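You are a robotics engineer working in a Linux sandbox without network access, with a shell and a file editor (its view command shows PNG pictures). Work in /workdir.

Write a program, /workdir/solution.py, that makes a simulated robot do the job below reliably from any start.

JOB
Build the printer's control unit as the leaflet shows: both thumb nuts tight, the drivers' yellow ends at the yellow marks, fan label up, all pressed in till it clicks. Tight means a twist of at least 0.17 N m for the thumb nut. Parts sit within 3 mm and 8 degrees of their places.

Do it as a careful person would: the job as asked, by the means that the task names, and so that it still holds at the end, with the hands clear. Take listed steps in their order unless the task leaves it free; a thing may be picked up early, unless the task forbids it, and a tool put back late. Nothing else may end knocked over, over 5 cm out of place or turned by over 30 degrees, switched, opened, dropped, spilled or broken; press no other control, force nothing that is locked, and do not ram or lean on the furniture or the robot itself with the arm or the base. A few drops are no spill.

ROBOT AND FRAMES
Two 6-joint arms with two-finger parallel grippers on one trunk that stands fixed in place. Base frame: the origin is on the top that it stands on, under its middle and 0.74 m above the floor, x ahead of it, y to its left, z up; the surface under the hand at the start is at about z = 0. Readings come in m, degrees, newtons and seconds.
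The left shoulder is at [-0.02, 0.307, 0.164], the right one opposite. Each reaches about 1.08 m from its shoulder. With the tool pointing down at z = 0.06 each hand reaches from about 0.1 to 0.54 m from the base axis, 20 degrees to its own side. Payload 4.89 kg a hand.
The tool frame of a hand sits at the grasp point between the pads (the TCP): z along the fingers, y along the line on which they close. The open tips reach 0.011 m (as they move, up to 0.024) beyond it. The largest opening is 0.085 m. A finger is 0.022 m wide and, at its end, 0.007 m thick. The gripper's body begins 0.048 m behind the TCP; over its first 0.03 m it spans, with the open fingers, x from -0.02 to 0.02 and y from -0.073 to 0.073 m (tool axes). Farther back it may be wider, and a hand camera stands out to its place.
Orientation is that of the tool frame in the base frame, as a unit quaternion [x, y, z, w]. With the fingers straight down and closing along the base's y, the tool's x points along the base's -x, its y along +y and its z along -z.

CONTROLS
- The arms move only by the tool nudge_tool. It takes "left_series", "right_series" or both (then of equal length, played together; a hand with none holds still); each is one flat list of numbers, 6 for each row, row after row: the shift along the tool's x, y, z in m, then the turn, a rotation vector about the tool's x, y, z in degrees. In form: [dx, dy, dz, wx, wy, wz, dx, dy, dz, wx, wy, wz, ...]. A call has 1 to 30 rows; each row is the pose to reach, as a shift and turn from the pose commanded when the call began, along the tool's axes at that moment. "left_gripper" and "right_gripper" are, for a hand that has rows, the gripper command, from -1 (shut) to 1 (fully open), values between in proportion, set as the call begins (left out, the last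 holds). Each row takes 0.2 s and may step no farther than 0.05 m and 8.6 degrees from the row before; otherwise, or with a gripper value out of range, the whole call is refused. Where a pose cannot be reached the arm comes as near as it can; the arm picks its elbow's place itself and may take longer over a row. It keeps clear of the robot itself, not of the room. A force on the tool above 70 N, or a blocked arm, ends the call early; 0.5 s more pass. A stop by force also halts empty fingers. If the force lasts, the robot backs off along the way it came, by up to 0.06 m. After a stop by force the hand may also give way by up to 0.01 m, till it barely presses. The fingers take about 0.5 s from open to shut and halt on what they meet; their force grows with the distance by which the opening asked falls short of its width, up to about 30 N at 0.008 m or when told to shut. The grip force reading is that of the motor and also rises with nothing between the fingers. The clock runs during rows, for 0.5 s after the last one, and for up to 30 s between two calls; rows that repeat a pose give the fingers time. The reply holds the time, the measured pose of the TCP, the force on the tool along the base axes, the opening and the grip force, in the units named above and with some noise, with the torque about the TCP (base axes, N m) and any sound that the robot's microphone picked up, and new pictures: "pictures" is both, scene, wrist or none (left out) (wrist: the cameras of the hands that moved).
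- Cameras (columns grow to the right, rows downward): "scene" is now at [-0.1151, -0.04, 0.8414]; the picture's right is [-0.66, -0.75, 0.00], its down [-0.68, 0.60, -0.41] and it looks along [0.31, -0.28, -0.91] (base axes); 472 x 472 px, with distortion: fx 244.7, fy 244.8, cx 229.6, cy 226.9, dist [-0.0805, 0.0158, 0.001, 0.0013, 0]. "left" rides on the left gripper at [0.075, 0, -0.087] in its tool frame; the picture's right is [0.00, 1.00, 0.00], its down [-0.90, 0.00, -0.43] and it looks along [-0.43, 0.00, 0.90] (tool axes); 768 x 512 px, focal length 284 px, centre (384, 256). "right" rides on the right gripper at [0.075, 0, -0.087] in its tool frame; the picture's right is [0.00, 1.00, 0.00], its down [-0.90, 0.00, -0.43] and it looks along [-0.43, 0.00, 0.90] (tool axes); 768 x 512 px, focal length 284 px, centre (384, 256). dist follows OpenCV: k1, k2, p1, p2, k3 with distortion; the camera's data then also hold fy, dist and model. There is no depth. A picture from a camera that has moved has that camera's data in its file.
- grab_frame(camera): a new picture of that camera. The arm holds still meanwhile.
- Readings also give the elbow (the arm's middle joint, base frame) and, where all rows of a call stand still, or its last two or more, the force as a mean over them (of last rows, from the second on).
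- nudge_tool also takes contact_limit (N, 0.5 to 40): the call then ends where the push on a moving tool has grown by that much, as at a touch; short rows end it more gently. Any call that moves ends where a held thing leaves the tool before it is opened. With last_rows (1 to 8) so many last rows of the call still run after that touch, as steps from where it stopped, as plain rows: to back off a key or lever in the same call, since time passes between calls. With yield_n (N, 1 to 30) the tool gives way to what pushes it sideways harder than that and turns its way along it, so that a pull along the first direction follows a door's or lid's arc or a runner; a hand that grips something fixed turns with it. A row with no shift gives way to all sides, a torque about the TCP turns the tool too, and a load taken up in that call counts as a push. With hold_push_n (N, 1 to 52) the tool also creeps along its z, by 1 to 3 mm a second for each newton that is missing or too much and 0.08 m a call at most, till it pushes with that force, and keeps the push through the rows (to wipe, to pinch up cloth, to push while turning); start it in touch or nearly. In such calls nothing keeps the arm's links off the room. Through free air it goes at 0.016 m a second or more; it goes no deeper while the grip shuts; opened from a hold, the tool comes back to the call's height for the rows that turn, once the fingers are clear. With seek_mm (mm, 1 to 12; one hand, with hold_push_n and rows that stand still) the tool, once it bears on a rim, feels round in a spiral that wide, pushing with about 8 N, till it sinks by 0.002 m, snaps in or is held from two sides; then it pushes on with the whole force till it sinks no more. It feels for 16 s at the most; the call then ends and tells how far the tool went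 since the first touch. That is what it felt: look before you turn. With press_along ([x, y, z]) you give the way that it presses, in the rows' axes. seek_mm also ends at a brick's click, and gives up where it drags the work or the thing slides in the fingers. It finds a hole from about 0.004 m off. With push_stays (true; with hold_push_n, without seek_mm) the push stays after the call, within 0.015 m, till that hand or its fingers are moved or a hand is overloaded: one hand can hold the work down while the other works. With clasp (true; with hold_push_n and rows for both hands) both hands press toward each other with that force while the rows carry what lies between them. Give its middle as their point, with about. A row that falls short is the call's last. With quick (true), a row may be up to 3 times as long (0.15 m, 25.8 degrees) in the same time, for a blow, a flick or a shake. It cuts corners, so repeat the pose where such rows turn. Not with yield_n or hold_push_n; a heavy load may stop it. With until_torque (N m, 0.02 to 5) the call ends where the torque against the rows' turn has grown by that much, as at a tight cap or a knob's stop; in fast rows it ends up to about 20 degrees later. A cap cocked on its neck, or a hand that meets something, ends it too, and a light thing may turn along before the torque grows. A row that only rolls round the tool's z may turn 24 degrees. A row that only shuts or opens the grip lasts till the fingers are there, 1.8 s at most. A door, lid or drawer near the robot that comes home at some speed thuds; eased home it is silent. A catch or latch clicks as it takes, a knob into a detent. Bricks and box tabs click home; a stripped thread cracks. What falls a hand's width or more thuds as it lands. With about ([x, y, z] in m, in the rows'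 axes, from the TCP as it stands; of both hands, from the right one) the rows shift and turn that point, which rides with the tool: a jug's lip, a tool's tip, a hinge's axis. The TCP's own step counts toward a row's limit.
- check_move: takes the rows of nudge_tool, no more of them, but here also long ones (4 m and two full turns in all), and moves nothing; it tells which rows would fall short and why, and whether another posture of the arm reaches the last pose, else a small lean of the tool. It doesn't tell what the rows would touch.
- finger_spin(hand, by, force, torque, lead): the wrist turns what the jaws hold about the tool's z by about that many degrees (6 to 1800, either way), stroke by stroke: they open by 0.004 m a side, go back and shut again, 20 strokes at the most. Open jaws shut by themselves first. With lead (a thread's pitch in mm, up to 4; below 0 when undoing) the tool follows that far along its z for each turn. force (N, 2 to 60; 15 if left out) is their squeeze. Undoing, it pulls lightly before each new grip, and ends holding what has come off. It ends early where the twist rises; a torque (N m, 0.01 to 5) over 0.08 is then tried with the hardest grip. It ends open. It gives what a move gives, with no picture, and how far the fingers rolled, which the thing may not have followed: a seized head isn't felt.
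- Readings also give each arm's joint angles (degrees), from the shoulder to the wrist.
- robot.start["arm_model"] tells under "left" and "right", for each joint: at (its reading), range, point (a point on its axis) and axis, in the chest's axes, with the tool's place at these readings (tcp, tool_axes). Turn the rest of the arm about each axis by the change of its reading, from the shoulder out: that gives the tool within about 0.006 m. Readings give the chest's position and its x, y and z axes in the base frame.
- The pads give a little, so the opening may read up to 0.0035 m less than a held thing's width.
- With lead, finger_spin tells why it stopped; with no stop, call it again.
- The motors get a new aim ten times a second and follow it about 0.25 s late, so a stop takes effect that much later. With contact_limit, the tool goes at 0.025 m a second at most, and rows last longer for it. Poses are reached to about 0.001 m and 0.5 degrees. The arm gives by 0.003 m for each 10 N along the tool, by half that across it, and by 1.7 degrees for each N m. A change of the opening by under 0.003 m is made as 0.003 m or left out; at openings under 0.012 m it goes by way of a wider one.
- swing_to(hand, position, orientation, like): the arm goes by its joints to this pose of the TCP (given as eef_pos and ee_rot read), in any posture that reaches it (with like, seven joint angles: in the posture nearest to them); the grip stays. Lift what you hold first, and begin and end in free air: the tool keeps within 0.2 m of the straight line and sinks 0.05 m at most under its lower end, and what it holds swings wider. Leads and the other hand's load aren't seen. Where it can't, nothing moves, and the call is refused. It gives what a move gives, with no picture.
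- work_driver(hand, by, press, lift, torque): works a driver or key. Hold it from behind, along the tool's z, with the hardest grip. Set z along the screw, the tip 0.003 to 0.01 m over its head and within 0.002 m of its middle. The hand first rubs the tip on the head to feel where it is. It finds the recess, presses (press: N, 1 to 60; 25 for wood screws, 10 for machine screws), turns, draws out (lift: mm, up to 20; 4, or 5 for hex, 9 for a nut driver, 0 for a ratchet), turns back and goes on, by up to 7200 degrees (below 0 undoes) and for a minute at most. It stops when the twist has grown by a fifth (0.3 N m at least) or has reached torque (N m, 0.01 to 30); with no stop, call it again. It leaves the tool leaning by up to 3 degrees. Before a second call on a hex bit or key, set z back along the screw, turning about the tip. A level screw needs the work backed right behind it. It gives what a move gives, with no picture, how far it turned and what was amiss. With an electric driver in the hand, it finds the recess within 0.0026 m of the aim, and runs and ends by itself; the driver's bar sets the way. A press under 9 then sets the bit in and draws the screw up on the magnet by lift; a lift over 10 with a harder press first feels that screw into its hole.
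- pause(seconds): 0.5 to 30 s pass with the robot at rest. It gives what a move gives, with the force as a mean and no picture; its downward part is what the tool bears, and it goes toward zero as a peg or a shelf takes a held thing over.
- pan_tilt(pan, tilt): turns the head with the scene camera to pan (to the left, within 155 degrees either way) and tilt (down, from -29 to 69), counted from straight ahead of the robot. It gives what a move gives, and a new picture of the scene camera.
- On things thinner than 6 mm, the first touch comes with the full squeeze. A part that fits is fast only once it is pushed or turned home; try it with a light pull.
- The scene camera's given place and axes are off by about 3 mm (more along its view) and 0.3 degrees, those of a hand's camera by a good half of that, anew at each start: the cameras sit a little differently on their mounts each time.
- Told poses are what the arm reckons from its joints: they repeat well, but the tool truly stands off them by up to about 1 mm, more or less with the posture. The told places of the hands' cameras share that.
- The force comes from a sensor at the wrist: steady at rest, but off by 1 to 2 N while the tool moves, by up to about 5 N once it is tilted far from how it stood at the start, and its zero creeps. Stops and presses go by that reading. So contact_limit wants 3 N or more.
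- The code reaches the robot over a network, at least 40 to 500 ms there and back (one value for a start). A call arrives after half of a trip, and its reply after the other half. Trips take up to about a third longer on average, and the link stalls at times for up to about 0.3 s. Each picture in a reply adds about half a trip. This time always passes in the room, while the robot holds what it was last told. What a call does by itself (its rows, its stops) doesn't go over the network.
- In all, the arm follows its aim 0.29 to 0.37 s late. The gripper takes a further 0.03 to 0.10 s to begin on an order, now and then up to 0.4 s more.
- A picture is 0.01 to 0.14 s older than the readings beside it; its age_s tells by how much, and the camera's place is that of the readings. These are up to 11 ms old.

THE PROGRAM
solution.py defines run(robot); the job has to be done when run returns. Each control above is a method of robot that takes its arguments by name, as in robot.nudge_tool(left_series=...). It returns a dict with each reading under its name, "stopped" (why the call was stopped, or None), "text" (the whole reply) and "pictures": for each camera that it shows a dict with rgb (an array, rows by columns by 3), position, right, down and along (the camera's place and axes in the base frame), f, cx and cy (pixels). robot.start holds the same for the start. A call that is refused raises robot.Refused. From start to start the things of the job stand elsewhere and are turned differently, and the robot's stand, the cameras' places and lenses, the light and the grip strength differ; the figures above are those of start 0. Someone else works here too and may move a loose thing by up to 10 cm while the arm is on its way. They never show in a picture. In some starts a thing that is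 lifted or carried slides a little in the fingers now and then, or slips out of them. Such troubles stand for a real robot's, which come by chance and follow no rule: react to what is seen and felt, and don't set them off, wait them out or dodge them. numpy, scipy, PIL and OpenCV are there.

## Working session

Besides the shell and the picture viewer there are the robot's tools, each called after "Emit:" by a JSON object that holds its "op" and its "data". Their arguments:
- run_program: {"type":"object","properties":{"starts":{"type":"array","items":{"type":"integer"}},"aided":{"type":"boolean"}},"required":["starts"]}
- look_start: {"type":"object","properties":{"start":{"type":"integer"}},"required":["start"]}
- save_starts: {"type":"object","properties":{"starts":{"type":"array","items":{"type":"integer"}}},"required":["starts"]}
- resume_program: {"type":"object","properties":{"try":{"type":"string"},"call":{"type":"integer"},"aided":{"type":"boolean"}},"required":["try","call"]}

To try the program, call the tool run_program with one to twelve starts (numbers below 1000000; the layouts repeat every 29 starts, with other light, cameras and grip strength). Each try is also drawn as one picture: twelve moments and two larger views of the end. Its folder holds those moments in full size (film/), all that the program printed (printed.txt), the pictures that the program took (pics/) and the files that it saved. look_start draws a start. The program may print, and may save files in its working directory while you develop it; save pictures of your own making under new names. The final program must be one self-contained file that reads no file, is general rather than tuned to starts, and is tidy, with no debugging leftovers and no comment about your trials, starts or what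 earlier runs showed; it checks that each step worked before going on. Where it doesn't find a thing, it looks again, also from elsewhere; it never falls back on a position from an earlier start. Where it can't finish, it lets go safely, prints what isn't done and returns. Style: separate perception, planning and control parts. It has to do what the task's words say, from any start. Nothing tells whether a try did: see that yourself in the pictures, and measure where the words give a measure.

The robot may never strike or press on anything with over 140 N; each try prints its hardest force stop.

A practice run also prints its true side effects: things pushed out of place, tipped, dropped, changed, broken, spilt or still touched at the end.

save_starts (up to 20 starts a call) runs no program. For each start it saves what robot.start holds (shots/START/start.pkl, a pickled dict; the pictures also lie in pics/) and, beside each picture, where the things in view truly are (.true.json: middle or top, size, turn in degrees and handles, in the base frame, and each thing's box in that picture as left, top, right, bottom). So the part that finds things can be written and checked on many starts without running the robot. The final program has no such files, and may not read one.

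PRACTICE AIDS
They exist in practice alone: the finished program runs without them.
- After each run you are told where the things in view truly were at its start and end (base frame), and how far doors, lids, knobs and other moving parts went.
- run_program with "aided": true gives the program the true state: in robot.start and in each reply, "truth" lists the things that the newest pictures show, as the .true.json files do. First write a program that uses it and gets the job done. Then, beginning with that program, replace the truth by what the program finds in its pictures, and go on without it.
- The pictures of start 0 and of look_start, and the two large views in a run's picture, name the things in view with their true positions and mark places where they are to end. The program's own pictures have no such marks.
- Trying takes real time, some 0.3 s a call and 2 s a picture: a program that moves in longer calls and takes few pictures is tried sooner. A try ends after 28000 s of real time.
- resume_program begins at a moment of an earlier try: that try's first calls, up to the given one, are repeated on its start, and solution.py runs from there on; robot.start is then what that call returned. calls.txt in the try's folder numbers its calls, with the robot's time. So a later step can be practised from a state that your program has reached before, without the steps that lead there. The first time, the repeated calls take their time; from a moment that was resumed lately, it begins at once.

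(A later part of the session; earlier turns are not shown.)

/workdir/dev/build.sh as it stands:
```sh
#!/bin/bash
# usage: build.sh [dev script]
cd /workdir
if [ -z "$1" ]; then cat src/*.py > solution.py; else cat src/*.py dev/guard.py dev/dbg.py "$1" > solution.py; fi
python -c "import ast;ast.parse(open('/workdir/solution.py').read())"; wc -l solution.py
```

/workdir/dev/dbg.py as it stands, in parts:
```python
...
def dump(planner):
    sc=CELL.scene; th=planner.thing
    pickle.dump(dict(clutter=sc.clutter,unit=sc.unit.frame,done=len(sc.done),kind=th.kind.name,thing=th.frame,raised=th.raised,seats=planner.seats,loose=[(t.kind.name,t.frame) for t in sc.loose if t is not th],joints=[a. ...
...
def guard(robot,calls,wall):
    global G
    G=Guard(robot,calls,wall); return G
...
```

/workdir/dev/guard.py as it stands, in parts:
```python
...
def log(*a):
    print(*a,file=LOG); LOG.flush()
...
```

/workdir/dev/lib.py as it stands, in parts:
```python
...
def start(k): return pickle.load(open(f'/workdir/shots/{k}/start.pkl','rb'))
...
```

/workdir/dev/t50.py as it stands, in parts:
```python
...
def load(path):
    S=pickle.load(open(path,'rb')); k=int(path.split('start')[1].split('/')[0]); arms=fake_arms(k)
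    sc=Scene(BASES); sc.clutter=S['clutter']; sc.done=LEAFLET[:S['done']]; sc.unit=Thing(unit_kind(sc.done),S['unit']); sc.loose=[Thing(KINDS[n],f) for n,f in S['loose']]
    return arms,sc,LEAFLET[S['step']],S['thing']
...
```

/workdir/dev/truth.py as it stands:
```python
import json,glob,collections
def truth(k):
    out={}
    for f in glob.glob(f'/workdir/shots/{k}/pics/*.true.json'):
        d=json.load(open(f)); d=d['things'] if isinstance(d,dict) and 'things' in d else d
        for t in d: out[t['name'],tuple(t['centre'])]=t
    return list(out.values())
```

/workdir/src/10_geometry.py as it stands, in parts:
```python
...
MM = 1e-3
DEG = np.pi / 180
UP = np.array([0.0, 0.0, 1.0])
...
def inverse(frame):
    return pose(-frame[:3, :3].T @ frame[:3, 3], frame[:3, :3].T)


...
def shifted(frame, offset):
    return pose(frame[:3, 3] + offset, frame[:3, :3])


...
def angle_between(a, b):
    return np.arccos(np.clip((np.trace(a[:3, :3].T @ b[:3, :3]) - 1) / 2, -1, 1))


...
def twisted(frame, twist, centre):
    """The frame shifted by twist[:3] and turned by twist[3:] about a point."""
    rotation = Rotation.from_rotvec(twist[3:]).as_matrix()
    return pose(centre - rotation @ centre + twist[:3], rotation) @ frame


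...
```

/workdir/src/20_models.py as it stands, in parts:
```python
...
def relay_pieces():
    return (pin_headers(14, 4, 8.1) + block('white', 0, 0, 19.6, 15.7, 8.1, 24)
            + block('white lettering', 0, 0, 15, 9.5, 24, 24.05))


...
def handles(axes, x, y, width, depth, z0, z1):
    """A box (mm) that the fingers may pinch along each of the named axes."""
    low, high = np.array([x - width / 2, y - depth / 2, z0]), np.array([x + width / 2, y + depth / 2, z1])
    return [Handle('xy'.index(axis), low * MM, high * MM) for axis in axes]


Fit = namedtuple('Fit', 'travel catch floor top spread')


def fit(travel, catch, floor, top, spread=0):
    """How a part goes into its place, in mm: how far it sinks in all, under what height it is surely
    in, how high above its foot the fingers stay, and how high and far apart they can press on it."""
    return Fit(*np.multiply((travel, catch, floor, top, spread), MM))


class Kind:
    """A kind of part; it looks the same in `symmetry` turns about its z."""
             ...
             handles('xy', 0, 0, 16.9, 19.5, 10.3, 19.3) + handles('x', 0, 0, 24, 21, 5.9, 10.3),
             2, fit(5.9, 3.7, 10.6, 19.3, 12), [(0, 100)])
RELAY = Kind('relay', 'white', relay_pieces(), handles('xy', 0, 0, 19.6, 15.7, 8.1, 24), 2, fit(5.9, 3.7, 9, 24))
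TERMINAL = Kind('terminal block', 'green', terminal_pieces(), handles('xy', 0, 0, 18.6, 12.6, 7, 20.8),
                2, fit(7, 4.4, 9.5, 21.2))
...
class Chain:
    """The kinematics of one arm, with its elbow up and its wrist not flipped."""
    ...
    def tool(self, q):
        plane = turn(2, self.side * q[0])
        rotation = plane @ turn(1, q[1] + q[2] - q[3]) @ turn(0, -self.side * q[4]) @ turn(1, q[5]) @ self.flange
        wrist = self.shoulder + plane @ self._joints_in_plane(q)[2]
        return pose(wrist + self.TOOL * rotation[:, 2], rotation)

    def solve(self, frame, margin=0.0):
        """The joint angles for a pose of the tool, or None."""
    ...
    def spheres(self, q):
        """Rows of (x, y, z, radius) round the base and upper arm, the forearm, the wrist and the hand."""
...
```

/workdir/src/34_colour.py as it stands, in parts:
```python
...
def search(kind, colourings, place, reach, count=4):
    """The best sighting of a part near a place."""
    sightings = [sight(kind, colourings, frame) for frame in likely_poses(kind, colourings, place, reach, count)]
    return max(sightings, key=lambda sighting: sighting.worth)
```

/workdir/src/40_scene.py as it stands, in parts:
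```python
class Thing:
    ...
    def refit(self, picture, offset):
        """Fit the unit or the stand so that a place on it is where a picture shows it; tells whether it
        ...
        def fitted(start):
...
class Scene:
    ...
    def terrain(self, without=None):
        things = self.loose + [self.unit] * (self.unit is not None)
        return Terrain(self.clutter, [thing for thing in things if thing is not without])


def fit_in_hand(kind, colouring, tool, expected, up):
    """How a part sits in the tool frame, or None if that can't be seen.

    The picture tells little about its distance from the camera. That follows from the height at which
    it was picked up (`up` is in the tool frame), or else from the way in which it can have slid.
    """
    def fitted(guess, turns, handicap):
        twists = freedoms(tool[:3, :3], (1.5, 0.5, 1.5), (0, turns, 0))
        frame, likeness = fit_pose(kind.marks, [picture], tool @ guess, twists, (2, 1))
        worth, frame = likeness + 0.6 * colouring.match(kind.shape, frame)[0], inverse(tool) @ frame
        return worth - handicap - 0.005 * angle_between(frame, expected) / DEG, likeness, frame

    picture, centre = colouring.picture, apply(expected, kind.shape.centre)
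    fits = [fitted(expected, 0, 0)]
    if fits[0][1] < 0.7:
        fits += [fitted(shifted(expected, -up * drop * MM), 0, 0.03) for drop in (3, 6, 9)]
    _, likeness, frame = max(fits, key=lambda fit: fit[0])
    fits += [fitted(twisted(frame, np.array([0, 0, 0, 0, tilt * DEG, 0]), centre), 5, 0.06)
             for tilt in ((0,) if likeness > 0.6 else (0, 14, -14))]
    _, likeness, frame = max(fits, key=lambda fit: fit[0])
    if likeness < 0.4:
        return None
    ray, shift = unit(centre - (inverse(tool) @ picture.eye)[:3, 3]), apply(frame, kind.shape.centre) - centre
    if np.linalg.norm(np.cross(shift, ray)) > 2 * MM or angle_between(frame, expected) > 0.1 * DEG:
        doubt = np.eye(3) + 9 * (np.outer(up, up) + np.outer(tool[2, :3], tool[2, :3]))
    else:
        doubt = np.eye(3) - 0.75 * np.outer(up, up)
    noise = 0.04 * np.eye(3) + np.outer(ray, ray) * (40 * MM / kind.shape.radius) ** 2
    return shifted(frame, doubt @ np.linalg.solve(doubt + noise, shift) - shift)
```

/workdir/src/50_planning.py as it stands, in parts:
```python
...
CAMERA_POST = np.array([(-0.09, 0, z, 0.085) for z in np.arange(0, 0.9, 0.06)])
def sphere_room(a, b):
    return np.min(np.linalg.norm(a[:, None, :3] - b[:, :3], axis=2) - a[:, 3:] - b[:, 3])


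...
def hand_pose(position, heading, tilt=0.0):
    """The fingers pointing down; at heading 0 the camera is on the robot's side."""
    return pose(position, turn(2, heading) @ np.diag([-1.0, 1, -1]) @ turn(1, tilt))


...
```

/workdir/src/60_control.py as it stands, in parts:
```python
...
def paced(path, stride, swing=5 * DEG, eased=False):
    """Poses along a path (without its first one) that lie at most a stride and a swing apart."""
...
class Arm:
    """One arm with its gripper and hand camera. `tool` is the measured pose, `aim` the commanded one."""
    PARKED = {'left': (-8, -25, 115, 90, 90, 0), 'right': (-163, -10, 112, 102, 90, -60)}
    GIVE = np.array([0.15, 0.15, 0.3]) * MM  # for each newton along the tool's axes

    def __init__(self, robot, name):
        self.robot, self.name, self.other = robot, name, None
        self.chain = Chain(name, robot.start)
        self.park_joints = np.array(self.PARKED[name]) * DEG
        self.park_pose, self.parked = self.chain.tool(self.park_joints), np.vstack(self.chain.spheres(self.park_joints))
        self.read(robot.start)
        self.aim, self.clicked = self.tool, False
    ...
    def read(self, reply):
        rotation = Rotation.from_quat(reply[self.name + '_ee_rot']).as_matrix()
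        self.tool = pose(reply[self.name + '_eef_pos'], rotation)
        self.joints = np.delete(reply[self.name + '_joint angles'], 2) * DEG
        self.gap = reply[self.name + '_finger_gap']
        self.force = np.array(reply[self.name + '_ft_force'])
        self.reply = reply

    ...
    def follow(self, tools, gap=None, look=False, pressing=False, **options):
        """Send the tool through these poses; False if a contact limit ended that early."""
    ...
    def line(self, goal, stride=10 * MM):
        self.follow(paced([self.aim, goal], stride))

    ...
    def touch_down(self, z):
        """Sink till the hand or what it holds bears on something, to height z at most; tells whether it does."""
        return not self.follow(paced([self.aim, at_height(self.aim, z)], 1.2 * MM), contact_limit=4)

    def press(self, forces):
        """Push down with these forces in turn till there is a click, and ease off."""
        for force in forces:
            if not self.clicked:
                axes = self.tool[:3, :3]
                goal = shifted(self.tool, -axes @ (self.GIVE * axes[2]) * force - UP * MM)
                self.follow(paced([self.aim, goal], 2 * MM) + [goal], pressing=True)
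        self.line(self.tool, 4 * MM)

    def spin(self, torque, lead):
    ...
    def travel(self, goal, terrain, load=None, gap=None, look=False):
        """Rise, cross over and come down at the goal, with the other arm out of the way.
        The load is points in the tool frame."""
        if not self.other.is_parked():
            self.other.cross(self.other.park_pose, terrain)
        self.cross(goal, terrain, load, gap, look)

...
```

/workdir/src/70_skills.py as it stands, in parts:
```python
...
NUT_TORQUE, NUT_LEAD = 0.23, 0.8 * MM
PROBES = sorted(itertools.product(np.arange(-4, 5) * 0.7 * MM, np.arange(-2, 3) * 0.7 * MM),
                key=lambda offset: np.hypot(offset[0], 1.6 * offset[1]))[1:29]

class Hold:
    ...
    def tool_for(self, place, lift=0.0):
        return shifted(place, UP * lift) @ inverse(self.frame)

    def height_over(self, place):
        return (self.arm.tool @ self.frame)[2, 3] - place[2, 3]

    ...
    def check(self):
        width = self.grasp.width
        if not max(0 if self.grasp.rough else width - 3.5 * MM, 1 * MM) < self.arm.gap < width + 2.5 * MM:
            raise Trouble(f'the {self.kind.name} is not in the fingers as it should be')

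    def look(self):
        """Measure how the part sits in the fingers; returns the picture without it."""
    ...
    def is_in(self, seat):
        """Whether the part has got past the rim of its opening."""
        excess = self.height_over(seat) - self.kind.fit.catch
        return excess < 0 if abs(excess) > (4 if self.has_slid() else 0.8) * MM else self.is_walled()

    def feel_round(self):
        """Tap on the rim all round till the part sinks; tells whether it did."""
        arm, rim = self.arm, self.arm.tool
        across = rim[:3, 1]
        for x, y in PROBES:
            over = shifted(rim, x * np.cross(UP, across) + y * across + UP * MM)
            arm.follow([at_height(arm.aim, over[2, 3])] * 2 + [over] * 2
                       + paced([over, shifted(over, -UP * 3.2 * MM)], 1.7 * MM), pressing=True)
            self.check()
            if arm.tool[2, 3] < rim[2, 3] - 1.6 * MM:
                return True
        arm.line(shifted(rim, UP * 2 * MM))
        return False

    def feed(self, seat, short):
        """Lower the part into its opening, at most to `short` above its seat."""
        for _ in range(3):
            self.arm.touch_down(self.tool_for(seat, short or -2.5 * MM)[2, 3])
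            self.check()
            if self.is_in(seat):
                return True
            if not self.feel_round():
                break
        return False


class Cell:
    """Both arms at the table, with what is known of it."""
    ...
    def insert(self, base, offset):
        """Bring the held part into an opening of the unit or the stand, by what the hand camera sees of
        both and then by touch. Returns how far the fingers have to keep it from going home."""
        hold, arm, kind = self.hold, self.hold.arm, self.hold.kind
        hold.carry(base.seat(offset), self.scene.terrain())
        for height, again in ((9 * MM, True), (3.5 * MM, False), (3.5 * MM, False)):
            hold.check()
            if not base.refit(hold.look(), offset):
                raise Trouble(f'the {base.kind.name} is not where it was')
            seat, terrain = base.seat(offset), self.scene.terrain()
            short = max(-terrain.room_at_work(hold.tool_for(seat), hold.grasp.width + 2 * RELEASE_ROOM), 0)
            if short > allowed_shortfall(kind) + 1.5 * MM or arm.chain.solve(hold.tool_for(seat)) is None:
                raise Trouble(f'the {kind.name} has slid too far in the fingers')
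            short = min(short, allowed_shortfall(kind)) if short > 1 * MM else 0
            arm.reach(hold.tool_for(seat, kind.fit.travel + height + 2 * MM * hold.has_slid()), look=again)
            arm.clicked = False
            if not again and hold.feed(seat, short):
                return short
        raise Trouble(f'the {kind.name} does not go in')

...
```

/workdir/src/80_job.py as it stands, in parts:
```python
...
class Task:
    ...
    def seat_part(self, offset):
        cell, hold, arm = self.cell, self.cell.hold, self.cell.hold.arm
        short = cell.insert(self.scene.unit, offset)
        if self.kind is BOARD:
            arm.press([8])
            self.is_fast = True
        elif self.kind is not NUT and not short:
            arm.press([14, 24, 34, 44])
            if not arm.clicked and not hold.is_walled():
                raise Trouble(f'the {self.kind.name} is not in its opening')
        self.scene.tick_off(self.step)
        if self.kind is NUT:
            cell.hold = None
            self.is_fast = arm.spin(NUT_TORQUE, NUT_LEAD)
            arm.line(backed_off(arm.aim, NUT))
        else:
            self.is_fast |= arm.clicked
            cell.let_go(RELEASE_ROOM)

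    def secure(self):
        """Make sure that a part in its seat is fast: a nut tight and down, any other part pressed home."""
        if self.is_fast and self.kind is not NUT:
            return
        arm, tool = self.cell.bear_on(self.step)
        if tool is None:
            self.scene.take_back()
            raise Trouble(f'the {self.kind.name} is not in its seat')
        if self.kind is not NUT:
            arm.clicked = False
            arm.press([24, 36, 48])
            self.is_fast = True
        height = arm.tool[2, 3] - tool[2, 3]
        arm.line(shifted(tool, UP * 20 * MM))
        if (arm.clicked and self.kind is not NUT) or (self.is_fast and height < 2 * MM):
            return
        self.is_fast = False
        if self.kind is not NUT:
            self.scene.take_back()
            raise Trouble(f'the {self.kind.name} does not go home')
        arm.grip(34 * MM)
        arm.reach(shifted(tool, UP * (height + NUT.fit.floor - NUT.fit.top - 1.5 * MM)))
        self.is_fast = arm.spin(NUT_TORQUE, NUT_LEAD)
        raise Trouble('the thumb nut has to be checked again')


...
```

```bash
cd /workdir; python - <<'E'
def sub(f,a,b):
    s=open(f).read(); assert s.count(a)==1,(f,a,s.count(a)); open(f,'w').write(s.replace(a,b))
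# in-hand fit
sub('src/40_scene.py','''    fits = [fitted(expected, 0, 0)]
    if fits[0][1] < 0.7:
        fits += [fitted(shifted(expected, -up * drop * MM), 0, 0.03) for drop in (3, 6, 9)]
    _, likeness, frame = max(fits, key=lambda fit: fit[0])
    fits += [fitted(twisted(frame, np.array([0, 0, 0, 0, tilt * DEG, 0]), centre), 5, 0.06)
             for tilt in ((0,) if likeness > 0.6 else (0, 14, -14))]
    _, likeness, frame = max(fits, key=lambda fit: fit[0])
    if likeness < 0.4:
''','''    shows_tilt = kind.shape.radius > 30 * MM
    fits = [fitted(expected, 0, 0)]
    fits += [fitted(shifted(expected, -up * drop * MM), 0, 0.03 if shows_tilt else 0.15) for drop in (3, 6, 9)]
    _, likeness, frame = max(fits, key=lambda fit: fit[0])
    if shows_tilt:
        fits += [fitted(twisted(frame, np.array([0, 0, 0, 0, tilt * DEG, 0]), centre), 5, 0.06)
                 for tilt in ((0,) if likeness > 0.6 else (0, 14, -14))]
    _, likeness, frame = max(fits, key=lambda fit: fit[0])
    if likeness < 0.4:
''')
sub('src/40_scene.py',"return worth - handicap - 0.005 * angle_between(frame, expected) / DEG, likeness, frame","return worth - handicap, likeness, frame")
# taps
sub('src/20_models.py','''Fit = namedtuple('Fit', 'travel catch floor top spread')


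def fit(travel, catch, floor, top, spread=0):
    """How a part goes into its place, in mm: how far it sinks in all, under what height it is surely
    in, how high above its foot the fingers stay, and how high and far apart they can press on it."""
    return Fit(*np.multiply((travel, catch, floor, top, spread), MM))
''','''Fit = namedtuple('Fit', 'travel catch floor top spread tap')


def fit(travel, catch, floor, top, spread=0, tap=2.4):
    """How a part goes into its place, in mm: how far it sinks in all, under what height it is surely
    in, how high above its foot the fingers stay, how high and far apart they can press on it, and
    how far under the rim the springy arm must aim to get it started."""
    return Fit(*np.multiply((travel, catch, floor, top, spread, tap), MM))
''')
sub('src/20_models.py',"2, fit(5.9, 3.7, 10.6, 19.3, 12), [(0, 100)])","2, fit(5.9, 3.7, 10.6, 19.3, 12, tap=7), [(0, 100)])")
sub('src/20_models.py',"RELAY = Kind('relay', 'white', relay_pieces(), handles('xy', 0, 0, 19.6, 15.7, 8.1, 24), 2, fit(5.9, 3.7, 9, 24))","RELAY = Kind('relay', 'white', relay_pieces(), handles('xy', 0, 0, 19.6, 15.7, 8.1, 24),\n             2, fit(5.9, 3.7, 9, 24, tap=7))")
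sub('src/70_skills.py','''PROBES = sorted(itertools.product(np.arange(-4, 5) * 0.7 * MM, np.arange(-2, 3) * 0.7 * MM),
                key=lambda offset: np.hypot(offset[0], 1.6 * offset[1]))[1:29]''','''PROBES = sorted(itertools.product(np.arange(-3, 4) * 0.7 * MM, np.arange(-2, 3) * 0.7 * MM),
                key=lambda offset: np.hypot(offset[0], 1.4 * offset[1]))[:23]''')
sub('src/70_skills.py','''                       + paced([over, shifted(over, -UP * 3.2 * MM)], 1.7 * MM), pressing=True)
            self.check()
            if arm.tool[2, 3] < rim[2, 3] - 1.6 * MM:
''','''                       + paced([over, shifted(over, -UP * (self.kind.fit.tap + MM))], 1.8 * MM), pressing=True)
            self.check()
            if arm.clicked or arm.tool[2, 3] < rim[2, 3] - 1.6 * MM:
''')
sub('src/70_skills.py','''        excess = self.height_over(seat) - self.kind.fit.catch
        return excess < 0''','''        if self.arm.clicked:
            return True
        excess = self.height_over(seat) - self.kind.fit.catch
        return excess < 0''')
sub('src/70_skills.py','''            self.arm.touch_down(self.tool_for(seat, short or -2.5 * MM)[2, 3])
            self.check()
''','''            if not self.arm.clicked:
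                self.arm.touch_down(self.tool_for(seat, short or -2.5 * MM)[2, 3])
            self.check()
''')
sub('src/60_control.py',"GIVE = np.array([0.15, 0.15, 0.3]) * MM","GIVE = np.array([0.2, 0.2, 0.39]) * MM")
sub('src/60_control.py','''    def press(self, forces):
        """Push down with these forces in turn till there is a click, and ease off."""''','''    def press(self, forces, gap=None):
        """Push down with these forces in turn till there is a click, and ease off, opening to a gap."""''')
sub('src/60_control.py',"goal = shifted(self.tool, -axes @ (self.GIVE * axes[2]) * force - UP * MM)","goal = shifted(self.tool, -axes @ (self.GIVE * axes[2]) * force)")
sub('src/60_control.py',"        self.line(self.tool, 4 * MM)\n","        self.follow(paced([self.aim, self.tool], 4 * MM), gap=gap)\n")
sub('src/80_job.py',"arm.press([24, 36, 48])","arm.press([24, 36, 48], self.kind.fit.spread + 5 * MM if self.kind.fit.spread else None)")
sub('src/80_job.py',"arm.press([14, 24, 34, 44])","arm.press([16, 26, 36, 44])")
sub('src/70_skills.py',"if not base.refit(hold.look(), offset):","if not base.refit(hold.look(), offset) and again:")
E
cat dev/t57.py; cat dev/t87.py; cat dev/t86.py | head -30; ls dev/*.py | wc -l
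```

```text
exec(open('/workdir/dev/t54.py').read())
KINDS['fuse stand']=STAND
def stand_of(k,S):
    path=f'/workdir/dev/cache/stand{k}.pkl'
    if not os.path.exists(path):
        P,T=survey_data(k); sv=Survey([Colouring(p) for p in P],BASES); sv.explain([Thing(CHASSIS,S['unit'])])
        c=max(sv.sightings(STAND),key=lambda s:s.worth); print('stand',k,c.frame[:3,3],round(yaw_of(c.frame)/DEG),round(c.worth,2)); pickle.dump(flat_pose(*c.frame[:2,3],0,yaw_of(c.frame)),open(path,'wb'))
    return pickle.load(open(path,'rb'))
def scene_of(k):
    S=pickle.load(open(f'/workdir/dev/cache/{k}.pkl','rb')); sc=Scene(BASES); sv=Survey.__new__(Survey)
    sv.free=np.unpackbits(S['free'])[:len(LEVELS)*MAP_SHAPE[0]*MAP_SHAPE[1]].reshape(len(LEVELS),*MAP_SHAPE)>0; sv.seen=S['seen']; sv.wall=S['wall']
    things=[]
    if not any(n=='fuse stand' for n,f in S['things']): S['things'].append(('fuse stand',stand_of(k,S)))
    for n,f in S['things']:
        kind=KINDS[n]; f=f.copy()
        if kind is NUT: f=flat_pose(*apply(f,NUT.shape.centre)[:2],0,0.1)
        things.append(Thing(kind,f)); sv.free|=footprint(kind.shape,f,14*MM)
    sc.survey=sv; sc.clutter=sv.heights(); sc.unit=Thing(CHASSIS,S['unit']); sc.loose=things
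    return sc
if sys.argv[1]!='x':
 for k in map(int,sys.argv[1:]):
  sc=scene_of(k); arms=fake_arms(k); out=[]; t0=time.time(); stand=sc.known(STAND)[0]
  for i,step in enumerate(LEAFLET):
    ths=[t for t in sc.loose if t.kind is step.kind]
    if not ths: out.append('-'); sc.tick_off(step); continue
    th=ths[0]; s=''; t=time.time(); f0=th.frame.copy()
    for j in range(5):
        tostand=step.kind in FUSES and not th.raised
        tr=TransferPlanner(arms,sc,th,[stand.seat(h) for h in HOLDERS] if tostand else [sc.unit.seat(step.seat)]).next_transfer()
        if tr is None: s+=f'NONE({step.kind.name} {f0[:2,3].round(3)} {f0[2,:3].round(1)})'; break
        s+=('R' if tr.grasp.rough else '')+tr.arm.name[0]
        if tr.final:
            tool=tr.target@tr.grasp.frame; l=round(lean_of(tool)/DEG); sh=max(-sc.terrain(th).room_at_work(tool,tr.grasp.width+2*RELEASE_ROOM),0)
            s+=(str(l) if l>3 else '')+(f's{sh*1e3:.0f}' if sh>0 else '')
            if not tostand: break
            th.raised=True; s+='>'
        th.frame=tr.target if tr.final else step.kind.settled(tr.target)
    else: s+='LOOP'
    out.append(s+(f'[{time.time()-t:.0f}s]' if time.time()-t>15 else '')); sc.loose.remove(th); sc.tick_off(step)
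    seat=sc.unit.seat(step.seat)
    if step.kind is not BOARD and next(TransferPlanner(arms,sc,Thing(step.kind,seat),[seat]).presses(),None) is None: out[-1]+='!NOPRESS'
  print(k,' '.join(out),f'{time.time()-t0:.0f}s',flush=True)
import sys; CASES=[tuple(map(int,a.split(':'))) for a in sys.argv[1:]]; sys.argv[1:]=['x']
exec(open('/workdir/dev/t57.py').read())
def why2(T,a,tool,gap):
    low,high=(a.chain.solve(shifted(tool,UP*l),6*DEG) for l in (0,0.07))
    if low is None or high is None: return 'ik' if low is None else 'ikH'
    sp=a.chain.spheres(low); pads,body=gripper_points(round(gap/MM)); f,b=T.room(apply(tool,pads),'fingers'),T.room(apply(tool,body),'body')
    if f<0.0003: return f'f{f*1e3:.0f}'
    if b<0.0025: return f'b{b*1e3:.0f}'
    if T.room_for_links(sp)<0: return 'links'
    for s in (sp,a.chain.spheres(high)):
        r=sphere_room(s[0],np.vstack(s[2:])); 
        if r<0: return f'self{r*1e3:.0f}'
        if not clear_of_robot(s,a.other.parked): return 'robot'
    return 'OK'
ims=[]
for K,I in CASES:
    sc=scene_of(K); arms=fake_arms(K)
    for i,step in enumerate(LEAFLET):
        ths=[t for t in sc.loose if t.kind is step.kind]
        if i==I: break
        if ths: sc.loose.remove(ths[0])
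        sc.tick_off(step)
    th=ths[0]; kind=th.kind; seat=sc.unit.seat(step.seat); T=sc.terrain(th); print('==',K,I,kind.name,th.centre,th.frame[2,:3],'seat',seat[:3,3],round(yaw_of(seat)/DEG))
    up=table_floor(kind,np.eye(4))
    print(' seat',Counter((a.name[0],why2(T,a,seat@tw@g.frame,g.width+0.005)) for g in grasps_between(kind,up,((0,0,1),kind.fit.floor)) for tw in kind.twins for a in arms if (seat@tw@g.frame)[2,0]>-0.01 and (kind is not NUT or lean_of(seat@tw@g.frame)<0.03)))
    fl=table_floor(kind,th.frame)
    print(' pick',Counter((a.name[0],why2(T,a,th.frame@g.frame,g.width+0.008)) for g in grasps_between(kind,fl,fl) for a in arms))
    print(' rough',Counter((a.name[0],why2(T,a,th.frame@g.frame,g.width+0.008)) for g in rough_grasps(th,T) for a in arms))
    T2=sc.terrain(); pos=seat[:3,3]+UP*(kind.fit.top+fingertip_reach(kind.fit.spread))
    print(' press',[(t,[why2(T,arms[1],hand_pose(pos,yaw_of(seat)+h*90*DEG,t*DEG),kind.fit.spread) for h in range(4)]) for t in (0,12,-12,25,-25)])
    h=T2.maps['fingers'][0]*1e-4; im=cv2.applyColorMap(u8(np.sqrt(h/0.15)),cv2.COLORMAP_VIRIDIS)[...,::-1].copy(); c=lambda p:tuple(int(v) for v in ((np.array(p[:2])-MAP_LOW)/MM)[::-1])
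    cv2.circle(im,c(th.centre),22,(255,0,0),2); cv2.circle(im,c(seat[:3,3]),16,(255,255,255),2); cv2.circle(im,c((0.06,-0.42)),75,(255,128,0),2)
    ims.append(cv2.resize(im[250:1000,250:1250][::-1,::-1],None,fx=.52,fy=.52,interpolation=cv2.INTER_AREA))
while len(ims)%3: ims.append(ims[0]*0)
cv2.imwrite('/workdir/v/a.png',np.vstack([np.hstack(ims[i:i+3]) for i in range(0,len(ims),3)])[...,::-1])
import sys; K=int(sys.argv[1]); sys.argv[1]='x'
exec(open('/workdir/dev/t57.py').read())
sc=scene_of(K); arms=fake_arms(K); stand=sc.known(STAND)[0]; seen=set()
for step in LEAFLET:
    kind=step.kind
    if kind not in seen:
      seen.add(kind); spot=sc.terrain().free_spots(0.07,[(0.3,-0.4)],BASES)[0]
      for rest in kind.rests+([grounded(kind.shape,turn(0,np.pi))] if kind in (FAN,BOARD) and len(kind.rests)==1 else []):
        th=Thing(kind,flat_pose(*spot,0,0.5)@rest); sc.loose.append(th); s=''; t=time.time()
        for j in range(6):
            tostand=kind in FUSES and not th.raised
            tr=TransferPlanner(arms,sc,th,[stand.seat(h) for h in HOLDERS] if tostand else [sc.unit.seat(step.seat)]).next_transfer()
            if tr is None: s+='NONE'; break
            s+=('R' if tr.grasp.rough else '')+tr.arm.name[0]+str(np.round(tr.target[2,:3],1).tolist())+f'a{tr.grasp.area*1e6:.0f} '
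            if tr.final:
                if not tostand: break
                th.raised=True; s+='>'
            th.frame=tr.target if tr.final else kind.settled(tr.target)
        sc.loose.remove(th); print(kind.name,np.round(rest[2,:3],2),'firm' if any(rest is r for r in kind.firm_rests) else '',s,f'{time.time()-t:.0f}s',flush=True)
    sc.tick_off(step)
120
```

```bash
cd /workdir; cat dev/t54.py | head -30; time python dev/t87.py 19:1 19:2 19:14 2:13 4:3 14:8 2>&1 | cut -c1-400
```

```text
__name__='x'; exec(open('/workdir/dev/t50.py').read())
def why(T,a,tool,gap):
    low,high=(a.chain.solve(shifted(tool,UP*l),6*DEG) for l in (0,0.07))
    if low is None or high is None: return 'ik'
    sp=a.chain.spheres(low); pads,body=gripper_points(round(gap/MM)); f,b=T.room(apply(tool,pads),'fingers'),T.room(apply(tool,body),'body')
    return f'f{f*1e3:.1f}' if f<0.0003 else f'b{b*1e3:.1f}' if b<0.0025 else 'links' if T.room_for_links(sp)<0 else 'robot' if not clear_of_robot(sp,a.other.parked) else 'OK'
if len(sys.argv)>1 and sys.argv[1]=='go':
  arms,sc,step,f=load('/workdir/runs/011_start0/state27.pkl'); T=sc.terrain(); print(sc.seat(step)[:3,3],len(sc.done))
  gs=grasps_between(NUT,table_floor(NUT,f),((0,0,1),NUT.fit.floor)); print(len(gs),[ (g.frame[:3,3]*1e3).round(1) for g in gs[:1]])
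  print([why(T,arms[1],sc.seat(step)@tw@gs[0].frame,gs[0].width+0.005) for tw in NUT.twins])
  for path in ('0/state363','0/state47','1/state124','7/state12'):
    arms,sc,step,f=load(f'/workdir/runs/011_start{path}.pkl'); T=sc.terrain(); kind=step.kind; print(path,kind.name,f[:3,3])
    for g in grasps_between(kind,table_floor(kind,f),table_floor(kind,f)):
        tool=f@g.frame; print('  ',round(g.width*1e3),round(lean_of(tool)/DEG),tool[:3,2].round(1),tool[:3,0].round(1),[why(T,a,tool,g.width+0.008) for a in arms])
== 19 1 thumb nut [ 0.428 -0.459  0.009] [0. 0. 1.] seat [ 0.22  -0.456  0.015] -92
 seat Counter({('r', 'ik'): 144, ('l', 'robot'): 132, ('l', 'ik'): 12})
 pick Counter({('l', 'ik'): 46, ('r', 'OK'): 19, ('r', 'ik'): 10, ('r', 'b-27'): 6, ('l', 'OK'): 5, ('r', 'b-12'): 3, ('r', 'b1'): 2, ('r', 'b-13'): 2, ('l', 'b-27'): 2, ('l', 'b-34'): 2, ('r', 'b-34'): 2, ('l', 'b-42'): 2, ('r', 'b-42'): 2, ('r', 'b-35'): 1, ('r', 'b-44'): 1, ('r', 'b-32'): 1, ('r', 'b-130'): 1, ('r', 'b-88'): 1, ('l', 'b-12'): 1, ('r', 'b-60'): 1, ('r', 'b-109'): 1, ('r', 'b-119
 rough Counter({('r', 'OK'): 48, ('l', 'ik'): 43, ('l', 'OK'): 16, ('r', 'ik'): 13, ('l', 'ikH'): 2})
 press [(0, ['ik', 'ik', 'ik', 'ik']), (12, ['ik', 'self-23', 'ik', 'ik']), (-12, ['ik', 'ik', 'ik', 'self-0']), (25, ['self-81', 'OK', 'ik', 'ik']), (-25, ['ik', 'ik', 'ik', 'OK'])]
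== 19 2 thumb nut [ 0.424 -0.515  0.009] [0. 0. 1.] seat [ 0.299 -0.616  0.016] -92
 seat Counter({('l', 'ik'): 144, ('r', 'OK'): 132, ('r', 'ik'): 12})
 pick Counter({('l', 'ik'): 53, ('r', 'OK'): 31, ('r', 'ik'): 7, ('l', 'ikH'): 4, ('r', 'b-3'): 3, ('r', 'b-27'): 3, ('l', 'OK'): 3, ('r', 'b-16'): 2, ('r', 'b-43'): 2, ('r', 'b-19'): 1, ('r', 'b-35'): 1, ('r', 'b-18'): 1, ('r', 'b-24'): 1, ('r', 'b-122'): 1, ('r', 'b-80'): 1, ('r', 'b-52'): 1, ('r', 'b-101'): 1, ('r', 'b-110'): 1, ('r', 'b-77'): 1, ('r', 'b-193'): 1, ('r', 'b-143'): 1})
 rough Counter({('l', 'ik'): 65, ('r', 'OK'): 59, ('r', 'ik'): 13, ('l', 'OK'): 7})
 press [(0, ['OK', 'OK', 'OK', 'OK']), (12, ['OK', 'OK', 'OK', 'OK']), (-12, ['OK', 'OK', 'OK', 'OK']), (25, ['OK', 'OK', 'ik', 'ik']), (-25, ['ik', 'ik', 'OK', 'OK'])]
== 19 14 blue fuse [ 0.129 -0.511  0.003] [1. 0. 0.] seat [ 0.223 -0.596  0.017] -92
 seat Counter({('l', 'ik'): 22, ('r', 'ik'): 8, ('r', 'OK'): 4, ('r', 'f-1'): 4, ('r', 'f-2'): 4, ('r', 'b2'): 2, ('r', 'f0'): 2, ('l', 'f-11'): 2})
 pick Counter({('r', 'ik'): 8, ('l', 'ik'): 6, ('l', 'f-34'): 2, ('l', 'f-47'): 2, ('r', 'self-25'): 1, ('r', 'self-3'): 1})
 rough Counter({('l', 'ik'): 6, ('r', 'ik'): 6})
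 press [(0, ['OK', 'OK', 'OK', 'OK']), (12, ['OK', 'OK', 'ik', 'ik']), (-12, ['ik', 'ik', 'ik', 'OK']), (25, ['OK', 'OK', 'ik', 'ik']), (-25, ['ik', 'ik', 'ik', 'OK'])]
== 2 13 red fuse [ 0.081 -0.54   0.003] [1. 0. 0.] seat [ 0.275 -0.535  0.017] -94
 seat Counter({('l', 'ik'): 20, ('r', 'ik'): 8, ('r', 'f-3'): 6, ('r', 'f-4'): 6, ('r', 'f-2'): 2, ('l', 'ikH'): 2, ('r', 'f-8'): 2, ('l', 'OK'): 2})
 pick Counter({('l', 'ik'): 8, ('r', 'ik'): 8, ('l', 'b-17'): 1, ('l', 'b-53'): 1, ('r', 'OK'): 1, ('r', 'self-11'): 1})
 rough Counter({('l', 'ik'): 40, ('r', 'ik'): 29, ('r', 'OK'): 6, ('r', 'self-1'): 2, ('r', 'self-21'): 1, ('r', 'self-38'): 1, ('r', 'self-57'): 1})
 press [(0, ['OK', 'OK', 'OK', 'OK']), (12, ['OK', 'OK', 'ik', 'ik']), (-12, ['ik', 'ik', 'OK', 'OK']), (25, ['OK', 'OK', 'ik', 'ik']), (-25, ['ik', 'ik', 'OK', 'OK'])]
== 4 3 driver [ 0.299 -0.544  0.007] [ 0.994  0.    -0.114] seat [ 0.182 -0.425  0.02 ] 91
 seat Counter({('l', 'robot'): 5, ('r', 'ik'): 5, ('r', 'self-9'): 1, ('l', 'b-27'): 1})
 pick Counter({('l', 'ik'): 8, ('r', 'OK'): 5, ('r', 'ik'): 5, ('l', 'robot'): 2})
 rough Counter({('l', 'ik'): 108, ('r', 'OK'): 74, ('r', 'ik'): 46, ('l', 'OK'): 7, ('l', 'robot'): 5})
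 press [(0, ['ik', 'ik', 'ik', 'ik']), (12, ['ik', 'ik', 'ik', 'ik']), (-12, ['ik', 'ik', 'ik', 'ik']), (25, ['ik', 'ik', 'self-97', 'self-35']), (-25, ['ik', 'self-11', 'ik', 'ik'])]
== 14 8 radio [ 0.506 -0.357  0.009] [ 0.     0.985 -0.174] seat [ 0.321 -0.445  0.019] -90
 seat Counter({('r', 'OK'): 20, ('l', 'ikH'): 8, ('l', 'ik'): 8, ('l', 'robot'): 4, ('r', 'ik'): 4, ('l', 'OK'): 4})
 pick Counter({('l', 'ik'): 8, ('r', 'OK'): 6, ('l', 'OK'): 5, ('r', 'ik'): 4, ('l', 'ikH'): 2, ('r', 'b-50'): 1, ('r', 'b-79'): 1, ('r', 'f-1'): 1, ('l', 'b-17'): 1, ('r', 'b-17'): 1, ('r', 'b-37'): 1, ('r', 'b-110'): 1})
 rough Counter({('r', 'OK'): 41, ('l', 'OK'): 32, ('l', 'ik'): 12, ('r', 'ik'): 3})
 press [(0, ['OK', 'OK', 'OK', 'OK']), (12, ['OK', 'OK', 'OK', 'ik']), (-12, ['OK', 'ik', 'OK', 'OK']), (25, ['OK', 'OK', 'OK', 'ik']), (-25, ['OK', 'ik', 'OK', 'OK'])]
real	0m6.616s
user	0m6.170s
sys	0m0.235s
```

```bash
cd /workdir; cat > dev/t108.py <<'E'
exec(open('/workdir/dev/lib.py').read())
S=start(0); CH={h:Chain(h,S) for h in('left','right')}
park={h:np.vstack(CH[h].spheres(np.array(Arm.PARKED[h])*DEG)) for h in CH}
print(CH['left'].shoulder,CH['left'].limits/DEG)
for y in (-0.3,-0.35,-0.4,-0.43,-0.456,-0.48,-0.52):
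    row=[]
    for x in (0.18,0.2,0.22,0.24,0.26,0.28,0.3,0.32):
        best=None
        for h,o in (('left','right'),('right','left')):
            b=None
            for hd in range(0,360,30):
                T=hand_pose((x,y,0.045),hd*DEG); q=CH[h].solve(T,6*DEG)
                if q is None: continue
                sp=CH[h].spheres(q); arm=np.vstack(sp); v=(sphere_room(sp[0],np.vstack(sp[2:])),sphere_room(arm,CAMERA_POST),sphere_room(arm,park[o]))
                if b is None or min(v)>min(b): b=v
            row.append('   -  ' if b is None else f'{h[0]}{"spo"[np.argmin(b)]}{min(b)*1e3:4.0f}')
    print(y,' | '.join(a+' '+b for a,b in zip(row[::2],row[1::2])))
E
python dev/t108.py; python - <<'E'
import pickle,glob,numpy as np
for k in range(29):
    S=pickle.load(open(f'/workdir/dev/cache/{k}.pkl','rb')); u=S['unit']; print(k,u[:2,3].round(3),round(np.degrees(np.arctan2(u[1,0],u[0,0]))),end=' | ')
E
```

```text
[0.06  0.42  0.164] [[-170.  170.]
 [ -95.  112.]
 [   2.  164.]
 [ -66.  273.]
 [-170.  170.]
 [-175.  175.]]
-0.3 lp  11    -   | lp  16    -   | lp  21    -   | lp  26    -   | lp  32    -   | lp  39 rs  28 | lp  46 rs  42 | lp  54 rs  56
-0.35 lp  -3    -   | lp   4    -   | lp  10    -   | lp  17    -   | lp  23    -   | lp  31    -   | lp  38 rs  28 | lp  45 rs  43
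-0.4 lp -16    -   | lp  -8    -   | lp   0    -   | lp   9    -   | lp  15    -   | lp  21    -   | lp  28    -   | lp  36 rs  36
-0.43 lo -25    -   | lp -11    -   | lp  -4    -   | lp   4    -   | lp  11    -   | lp  20    -   | lp  25    -   | lp  30 rs  36
-0.456 lo -31    -   | lp -15    -   | lp  -8    -   | lp  -1    -   | lp   7    -   | lp  16    -   |    -   rs  22 |    -   rs  38
-0.48    -      -   |    -      -   |    -      -   |    -      -   |    -      -   |    -      -   |    -   rs  26 |    -   rs  41
-0.52    -      -   |    -      -   |    -      -   |    -      -   |    -      -   |    -   rs  22 |    -   rs  36 |    -   rs  50
0 [ 0.31  -0.489] -90 | 1 [ 0.27  -0.083] 83 | 2 [ 0.309 -0.549] -94 | 3 [ 0.327 -0.131] -91 | 4 [ 0.21 -0.31] 91 | 5 [ 0.274 -0.093] -90 | 6 [ 0.323 -0.444] -90 | 7 [ 0.266 -0.089] -90 | 8 [ 0.314 -0.146] -92 | 9 [ 0.328 -0.432] -91 | 10 [ 0.345 -0.536] -87 | 11 [ 0.196 -0.107] 96 | 12 [ 0.32  -0.447] -93 | 13 [ 0.258 -0.089] -89 | 14 [ 0.323 -0.443] -90 | 15 [ 0.245 -0.142] -54 | 16 [ 0.273 -0.111] -90 | 17 [ 0.256 -0.099] -90 | 18 [ 0.322 -0.093] -90 | 19 [ 0.257 -0.586] -92 | 20 [ 0.259 -0.101] -75 | 21 [ 0.323 -0.143] -90 | 22 [ 0.241 -0.362] -90 | 23 [ 0.307 -0.538] -93 | 24 [ 0.323 -0.144] -90 | 25 [ 0.324 -0.544] -90 | 26 [ 0.277 -0.361] -90 | 27 [ 0.264 -0.378] -87 | 28 [ 0.219 -0.085] -90 | 
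```

```bash
cd /workdir; cat > dev/x12.py <<'E'
def run(robot):
    cv2.setNumThreads(1); g=guard(robot,600,600); cell=Cell(g); terrain=cell.scene.terrain(); rng=np.random.default_rng(1); OUT=[]
    for arm in cell.arms:
        arm.travel(hand_pose((0.42,-0.1 if arm.name=='left' else -0.25,0.25),0),terrain)
        def clear(q):
            sp=arm.chain.spheres(q); a=np.vstack(sp); o=arm.other.spheres()
            return np.array([sphere_room(sp[0],np.vstack(sp[2:])),sphere_room(a,CAMERA_POST),sphere_room(a,o)])
        counts=[0,0,0]; t0=time.time()
        while min(counts)<45 and time.time()-t0<150:
            x,y=rng.uniform(0.02,0.34),rng.uniform(-0.65,0.6)
            T=hand_pose((x,y,rng.uniform(0.02,0.12)),rng.uniform(0,6.28),rng.choice([0,0,20,-20,35,-35,49,-49])*DEG); q=arm.chain.solve(T,6*DEG)
            if q is None: continue
            c=clear(q); i=int(np.argmin(c))
            if not -0.07<c[i]<-0.012 or np.sort(c)[1]<0.025 or counts[i]>=45: continue
            Q=np.linspace(arm.joints,q,200); C=np.array([clear(p) for p in Q[::4]]); j=4*int(np.argmax(C.min(1)<0.045))
            if j<10 or np.delete(C,i,1).min()<0.025: continue
            qs=[*np.linspace(arm.joints,Q[j],11)[1:],*np.linspace(Q[j],q,21)[1:]]
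            moves=[inverse(arm.aim)@arm.chain.tool(p) for p in qs]
            if max(angle_between(m,np.eye(4)) for m in moves)>170*DEG: continue
            rows=[(*m[:3,3],*Rotation.from_matrix(m[:3,:3]).as_rotvec(degrees=True)) for m in moves]
            try: r=g.check_move(**{arm.name+'_series':np.ravel(rows).tolist()})
            except robot.Refused as e: log('refused',e); continue
            counts[i]+=1; m=re.search(r'\(row (\d+): ([^;]*);',r['text'])
            OUT.append(dict(arm=arm.name,i=i,qs=qs,C=np.array([clear(p) for p in qs]),row=m and int(m.group(1))-1,why=m and m.group(2),other=arm.other.joints))
        log(arm.name,counts)
    pickle.dump(OUT,open('cal.pkl','wb'))
E
dev/build.sh dev/x12.py
```

```text
2355 solution.py
```

Emit:
{"op": "run_program", "data": {"starts": [19]}}

```text
start 19: the program ran to its end; ended at 105 s after 274 calls; force stops 0; side effects: none; picture: runs/021_start19/film.png
truly, at the start (base frame, m): controller chassis middle [0.257, -0.586, 0.02], turned -93.0 degrees; control board middle [0.173, -0.197, 0.014], turned -98.0 degrees; stepper driver middle [0.112, -0.813, 0.007], turned 160.0 degrees; stepper driver middle [0.209, -0.878, 0.012], turned -98.0 degrees; stepper driver middle [0.061, -0.8, 0.007], turned -15.0 degrees; stepper driver middle [0.397, -0.748, 0.007], turned -76.0 degrees; stepper driver middle [0.302, -0.839, 0.007], turned -63.0 degrees; terminal block middle [0.105, -0.6, 0.007], turned 87.0 degrees; terminal block middle [0.371, -0.861, 0.007], turned -135.0 degrees; terminal block middle [0.428, -0.666, 0.007], turned 109.0 degrees; blade fuse middle [0.128, -0.51, 0.003], turned -62.0 degrees; radio module middle [0.381, -0.241, 0.009], turned -145.0 degrees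; thumb nut middle [0.423, -0.518, 0.009], turned -53.0 degrees; thumb nut middle [0.427, -0.462, 0.009], turned 115.0 degrees; fan bridge middle [0.503, -0.845, 0.026], turned -43.0 degrees; board fan middle [0.396, -0.589, 0.008], turned 150.0 degrees
truly, at the end (base frame, m): controller chassis middle [0.257, -0.586, 0.02], turned -93.0 degrees; control board middle [0.173, -0.197, 0.014], turned -98.0 degrees; terminal block middle [0.428, -0.666, 0.007], turned 109.0 degrees; relay middle [0.307, -0.169, 0.008], turned 99.0 degrees; radio module middle [0.381, -0.241, 0.009], turned -145.0 degrees; thumb nut middle [0.423, -0.518, 0.009], turned -53.0 degrees; thumb nut middle [0.427, -0.462, 0.009], turned 115.0 degrees; fan bridge middle [0.503, -0.845, 0.026], turned -43.0 degrees; board fan middle [0.396, -0.589, 0.008], turned 150.0 degrees; fuse stand middle [0.353, -0.369, 0.006], turned -90.0 degrees; pin cap middle [0.378, -0.054, 0.006], turned 90.0 degrees; winder base middle [0.268, 0.211, 0.041], turned -90.0 degrees; spool winder leaflet middle [0.592, 0.211, 0.133], turned -90.0 degrees; planet gear middle [0.303, -0.064, 0.01], turned -68.0 degrees; ring gear middle [0.238, 0.386, 0.017], turned -86.0 degrees; control unit leaflet middle [0.569, -0.525, 0.133], turned -90.0 degrees
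```

```bash
cd /workdir; cat runs/021_start19/log.txt; python - <<'E'
import pickle,numpy as np,collections
O=pickle.load(open('/workdir/runs/021_start19/cal.pkl','rb'))
for arm in('left','right'):
  for i,n in enumerate(('self','post','other')):
    R=[o for o in O if o['arm']==arm and o['i']==i]
    print(arm,n,len(R),collections.Counter(o['why'] for o in R))
    print('   fail at',sorted(round(o['C'][o['row'],i]*1e3) for o in R if o['row'] is not None))
    print('   passed ',sorted(round(o['C'][:,i].min()*1e3) for o in R if o['row'] is None))
E
```

```text
left [45, 45, 45]
right [45, 45, 45]
left self 45 Counter({"the arm would meet the robot's body": 38, None: 7})
   fail at [-28, -24, -22, -22, -21, -20, -18, -17, -17, -17, -17, -16, -15, -13, -12, -12, -11, -10, -10, -10, -9, -8, -8, -7, -6, -5, -4, -4, -4, -4, -3, -3, -3, -2, 4, 4, 8, 10]
   passed  [-22, -19, -15, -15, -14, -13, -12]
left post 45 Counter({"the arm would meet the robot's body": 28, None: 17})
   fail at [-52, -49, -49, -43, -36, -34, -33, -32, -32, -30, -29, -28, -26, -24, -24, -21, -21, -19, -17, -15, -14, -4, 3, 9, 13, 22, 25, 28]
   passed  [-61, -48, -37, -33, -30, -28, -28, -27, -24, -22, -22, -20, -18, -17, -16, -15, -13]
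left other 45 Counter({'the arm would meet the other arm': 24, "the arm would meet the robot's body": 18, None: 3})
   fail at [-26, -22, -21, -21, -20, -18, -17, -17, -16, -16, -15, -15, -15, -14, -14, -13, -13, -12, -12, -11, -11, -11, -11, -10, -9, -9, -9, -7, -2, -1, -1, 0, 0, 2, 3, 3, 8, 10, 11, 14, 15, 19]
   passed  [-17, -16, -15]
right self 45 Counter({"the arm would meet the robot's body": 43, None: 2})
   fail at [-29, -22, -21, -20, -20, -18, -18, -18, -17, -16, -16, -16, -14, -13, -12, -12, -10, -10, -9, -8, -7, -7, -7, -6, -5, -5, -5, -4, -4, -3, -3, -2, -2, -2, -1, -1, -1, 1, 1, 2, 3, 4, 11]
   passed  [-16, -15]
right post 45 Counter({"the arm would meet the robot's body": 30, None: 15})
   fail at [-52, -44, -41, -36, -34, -28, -27, -27, -26, -25, -25, -25, -24, -23, -22, -20, -18, -14, -13, -13, -12, -11, -8, -8, -8, 1, 4, 14, 17, 30]
   passed  [-42, -34, -34, -34, -33, -30, -24, -22, -17, -16, -16, -16, -15, -13, -13]
right other 45 Counter({'the arm would meet the other arm': 40, None: 4, "the arm would meet the robot's body": 1})
   fail at [-57, -42, -40, -39, -38, -37, -34, -33, -32, -32, -31, -31, -31, -31, -30, -29, -28, -27, -26, -25, -24, -24, -24, -23, -22, -22, -22, -22, -21, -21, -20, -19, -16, -15, -14, -12, -11, -9, -9, -3, 4]
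   passed  [-29, -27, -17, -17]
```

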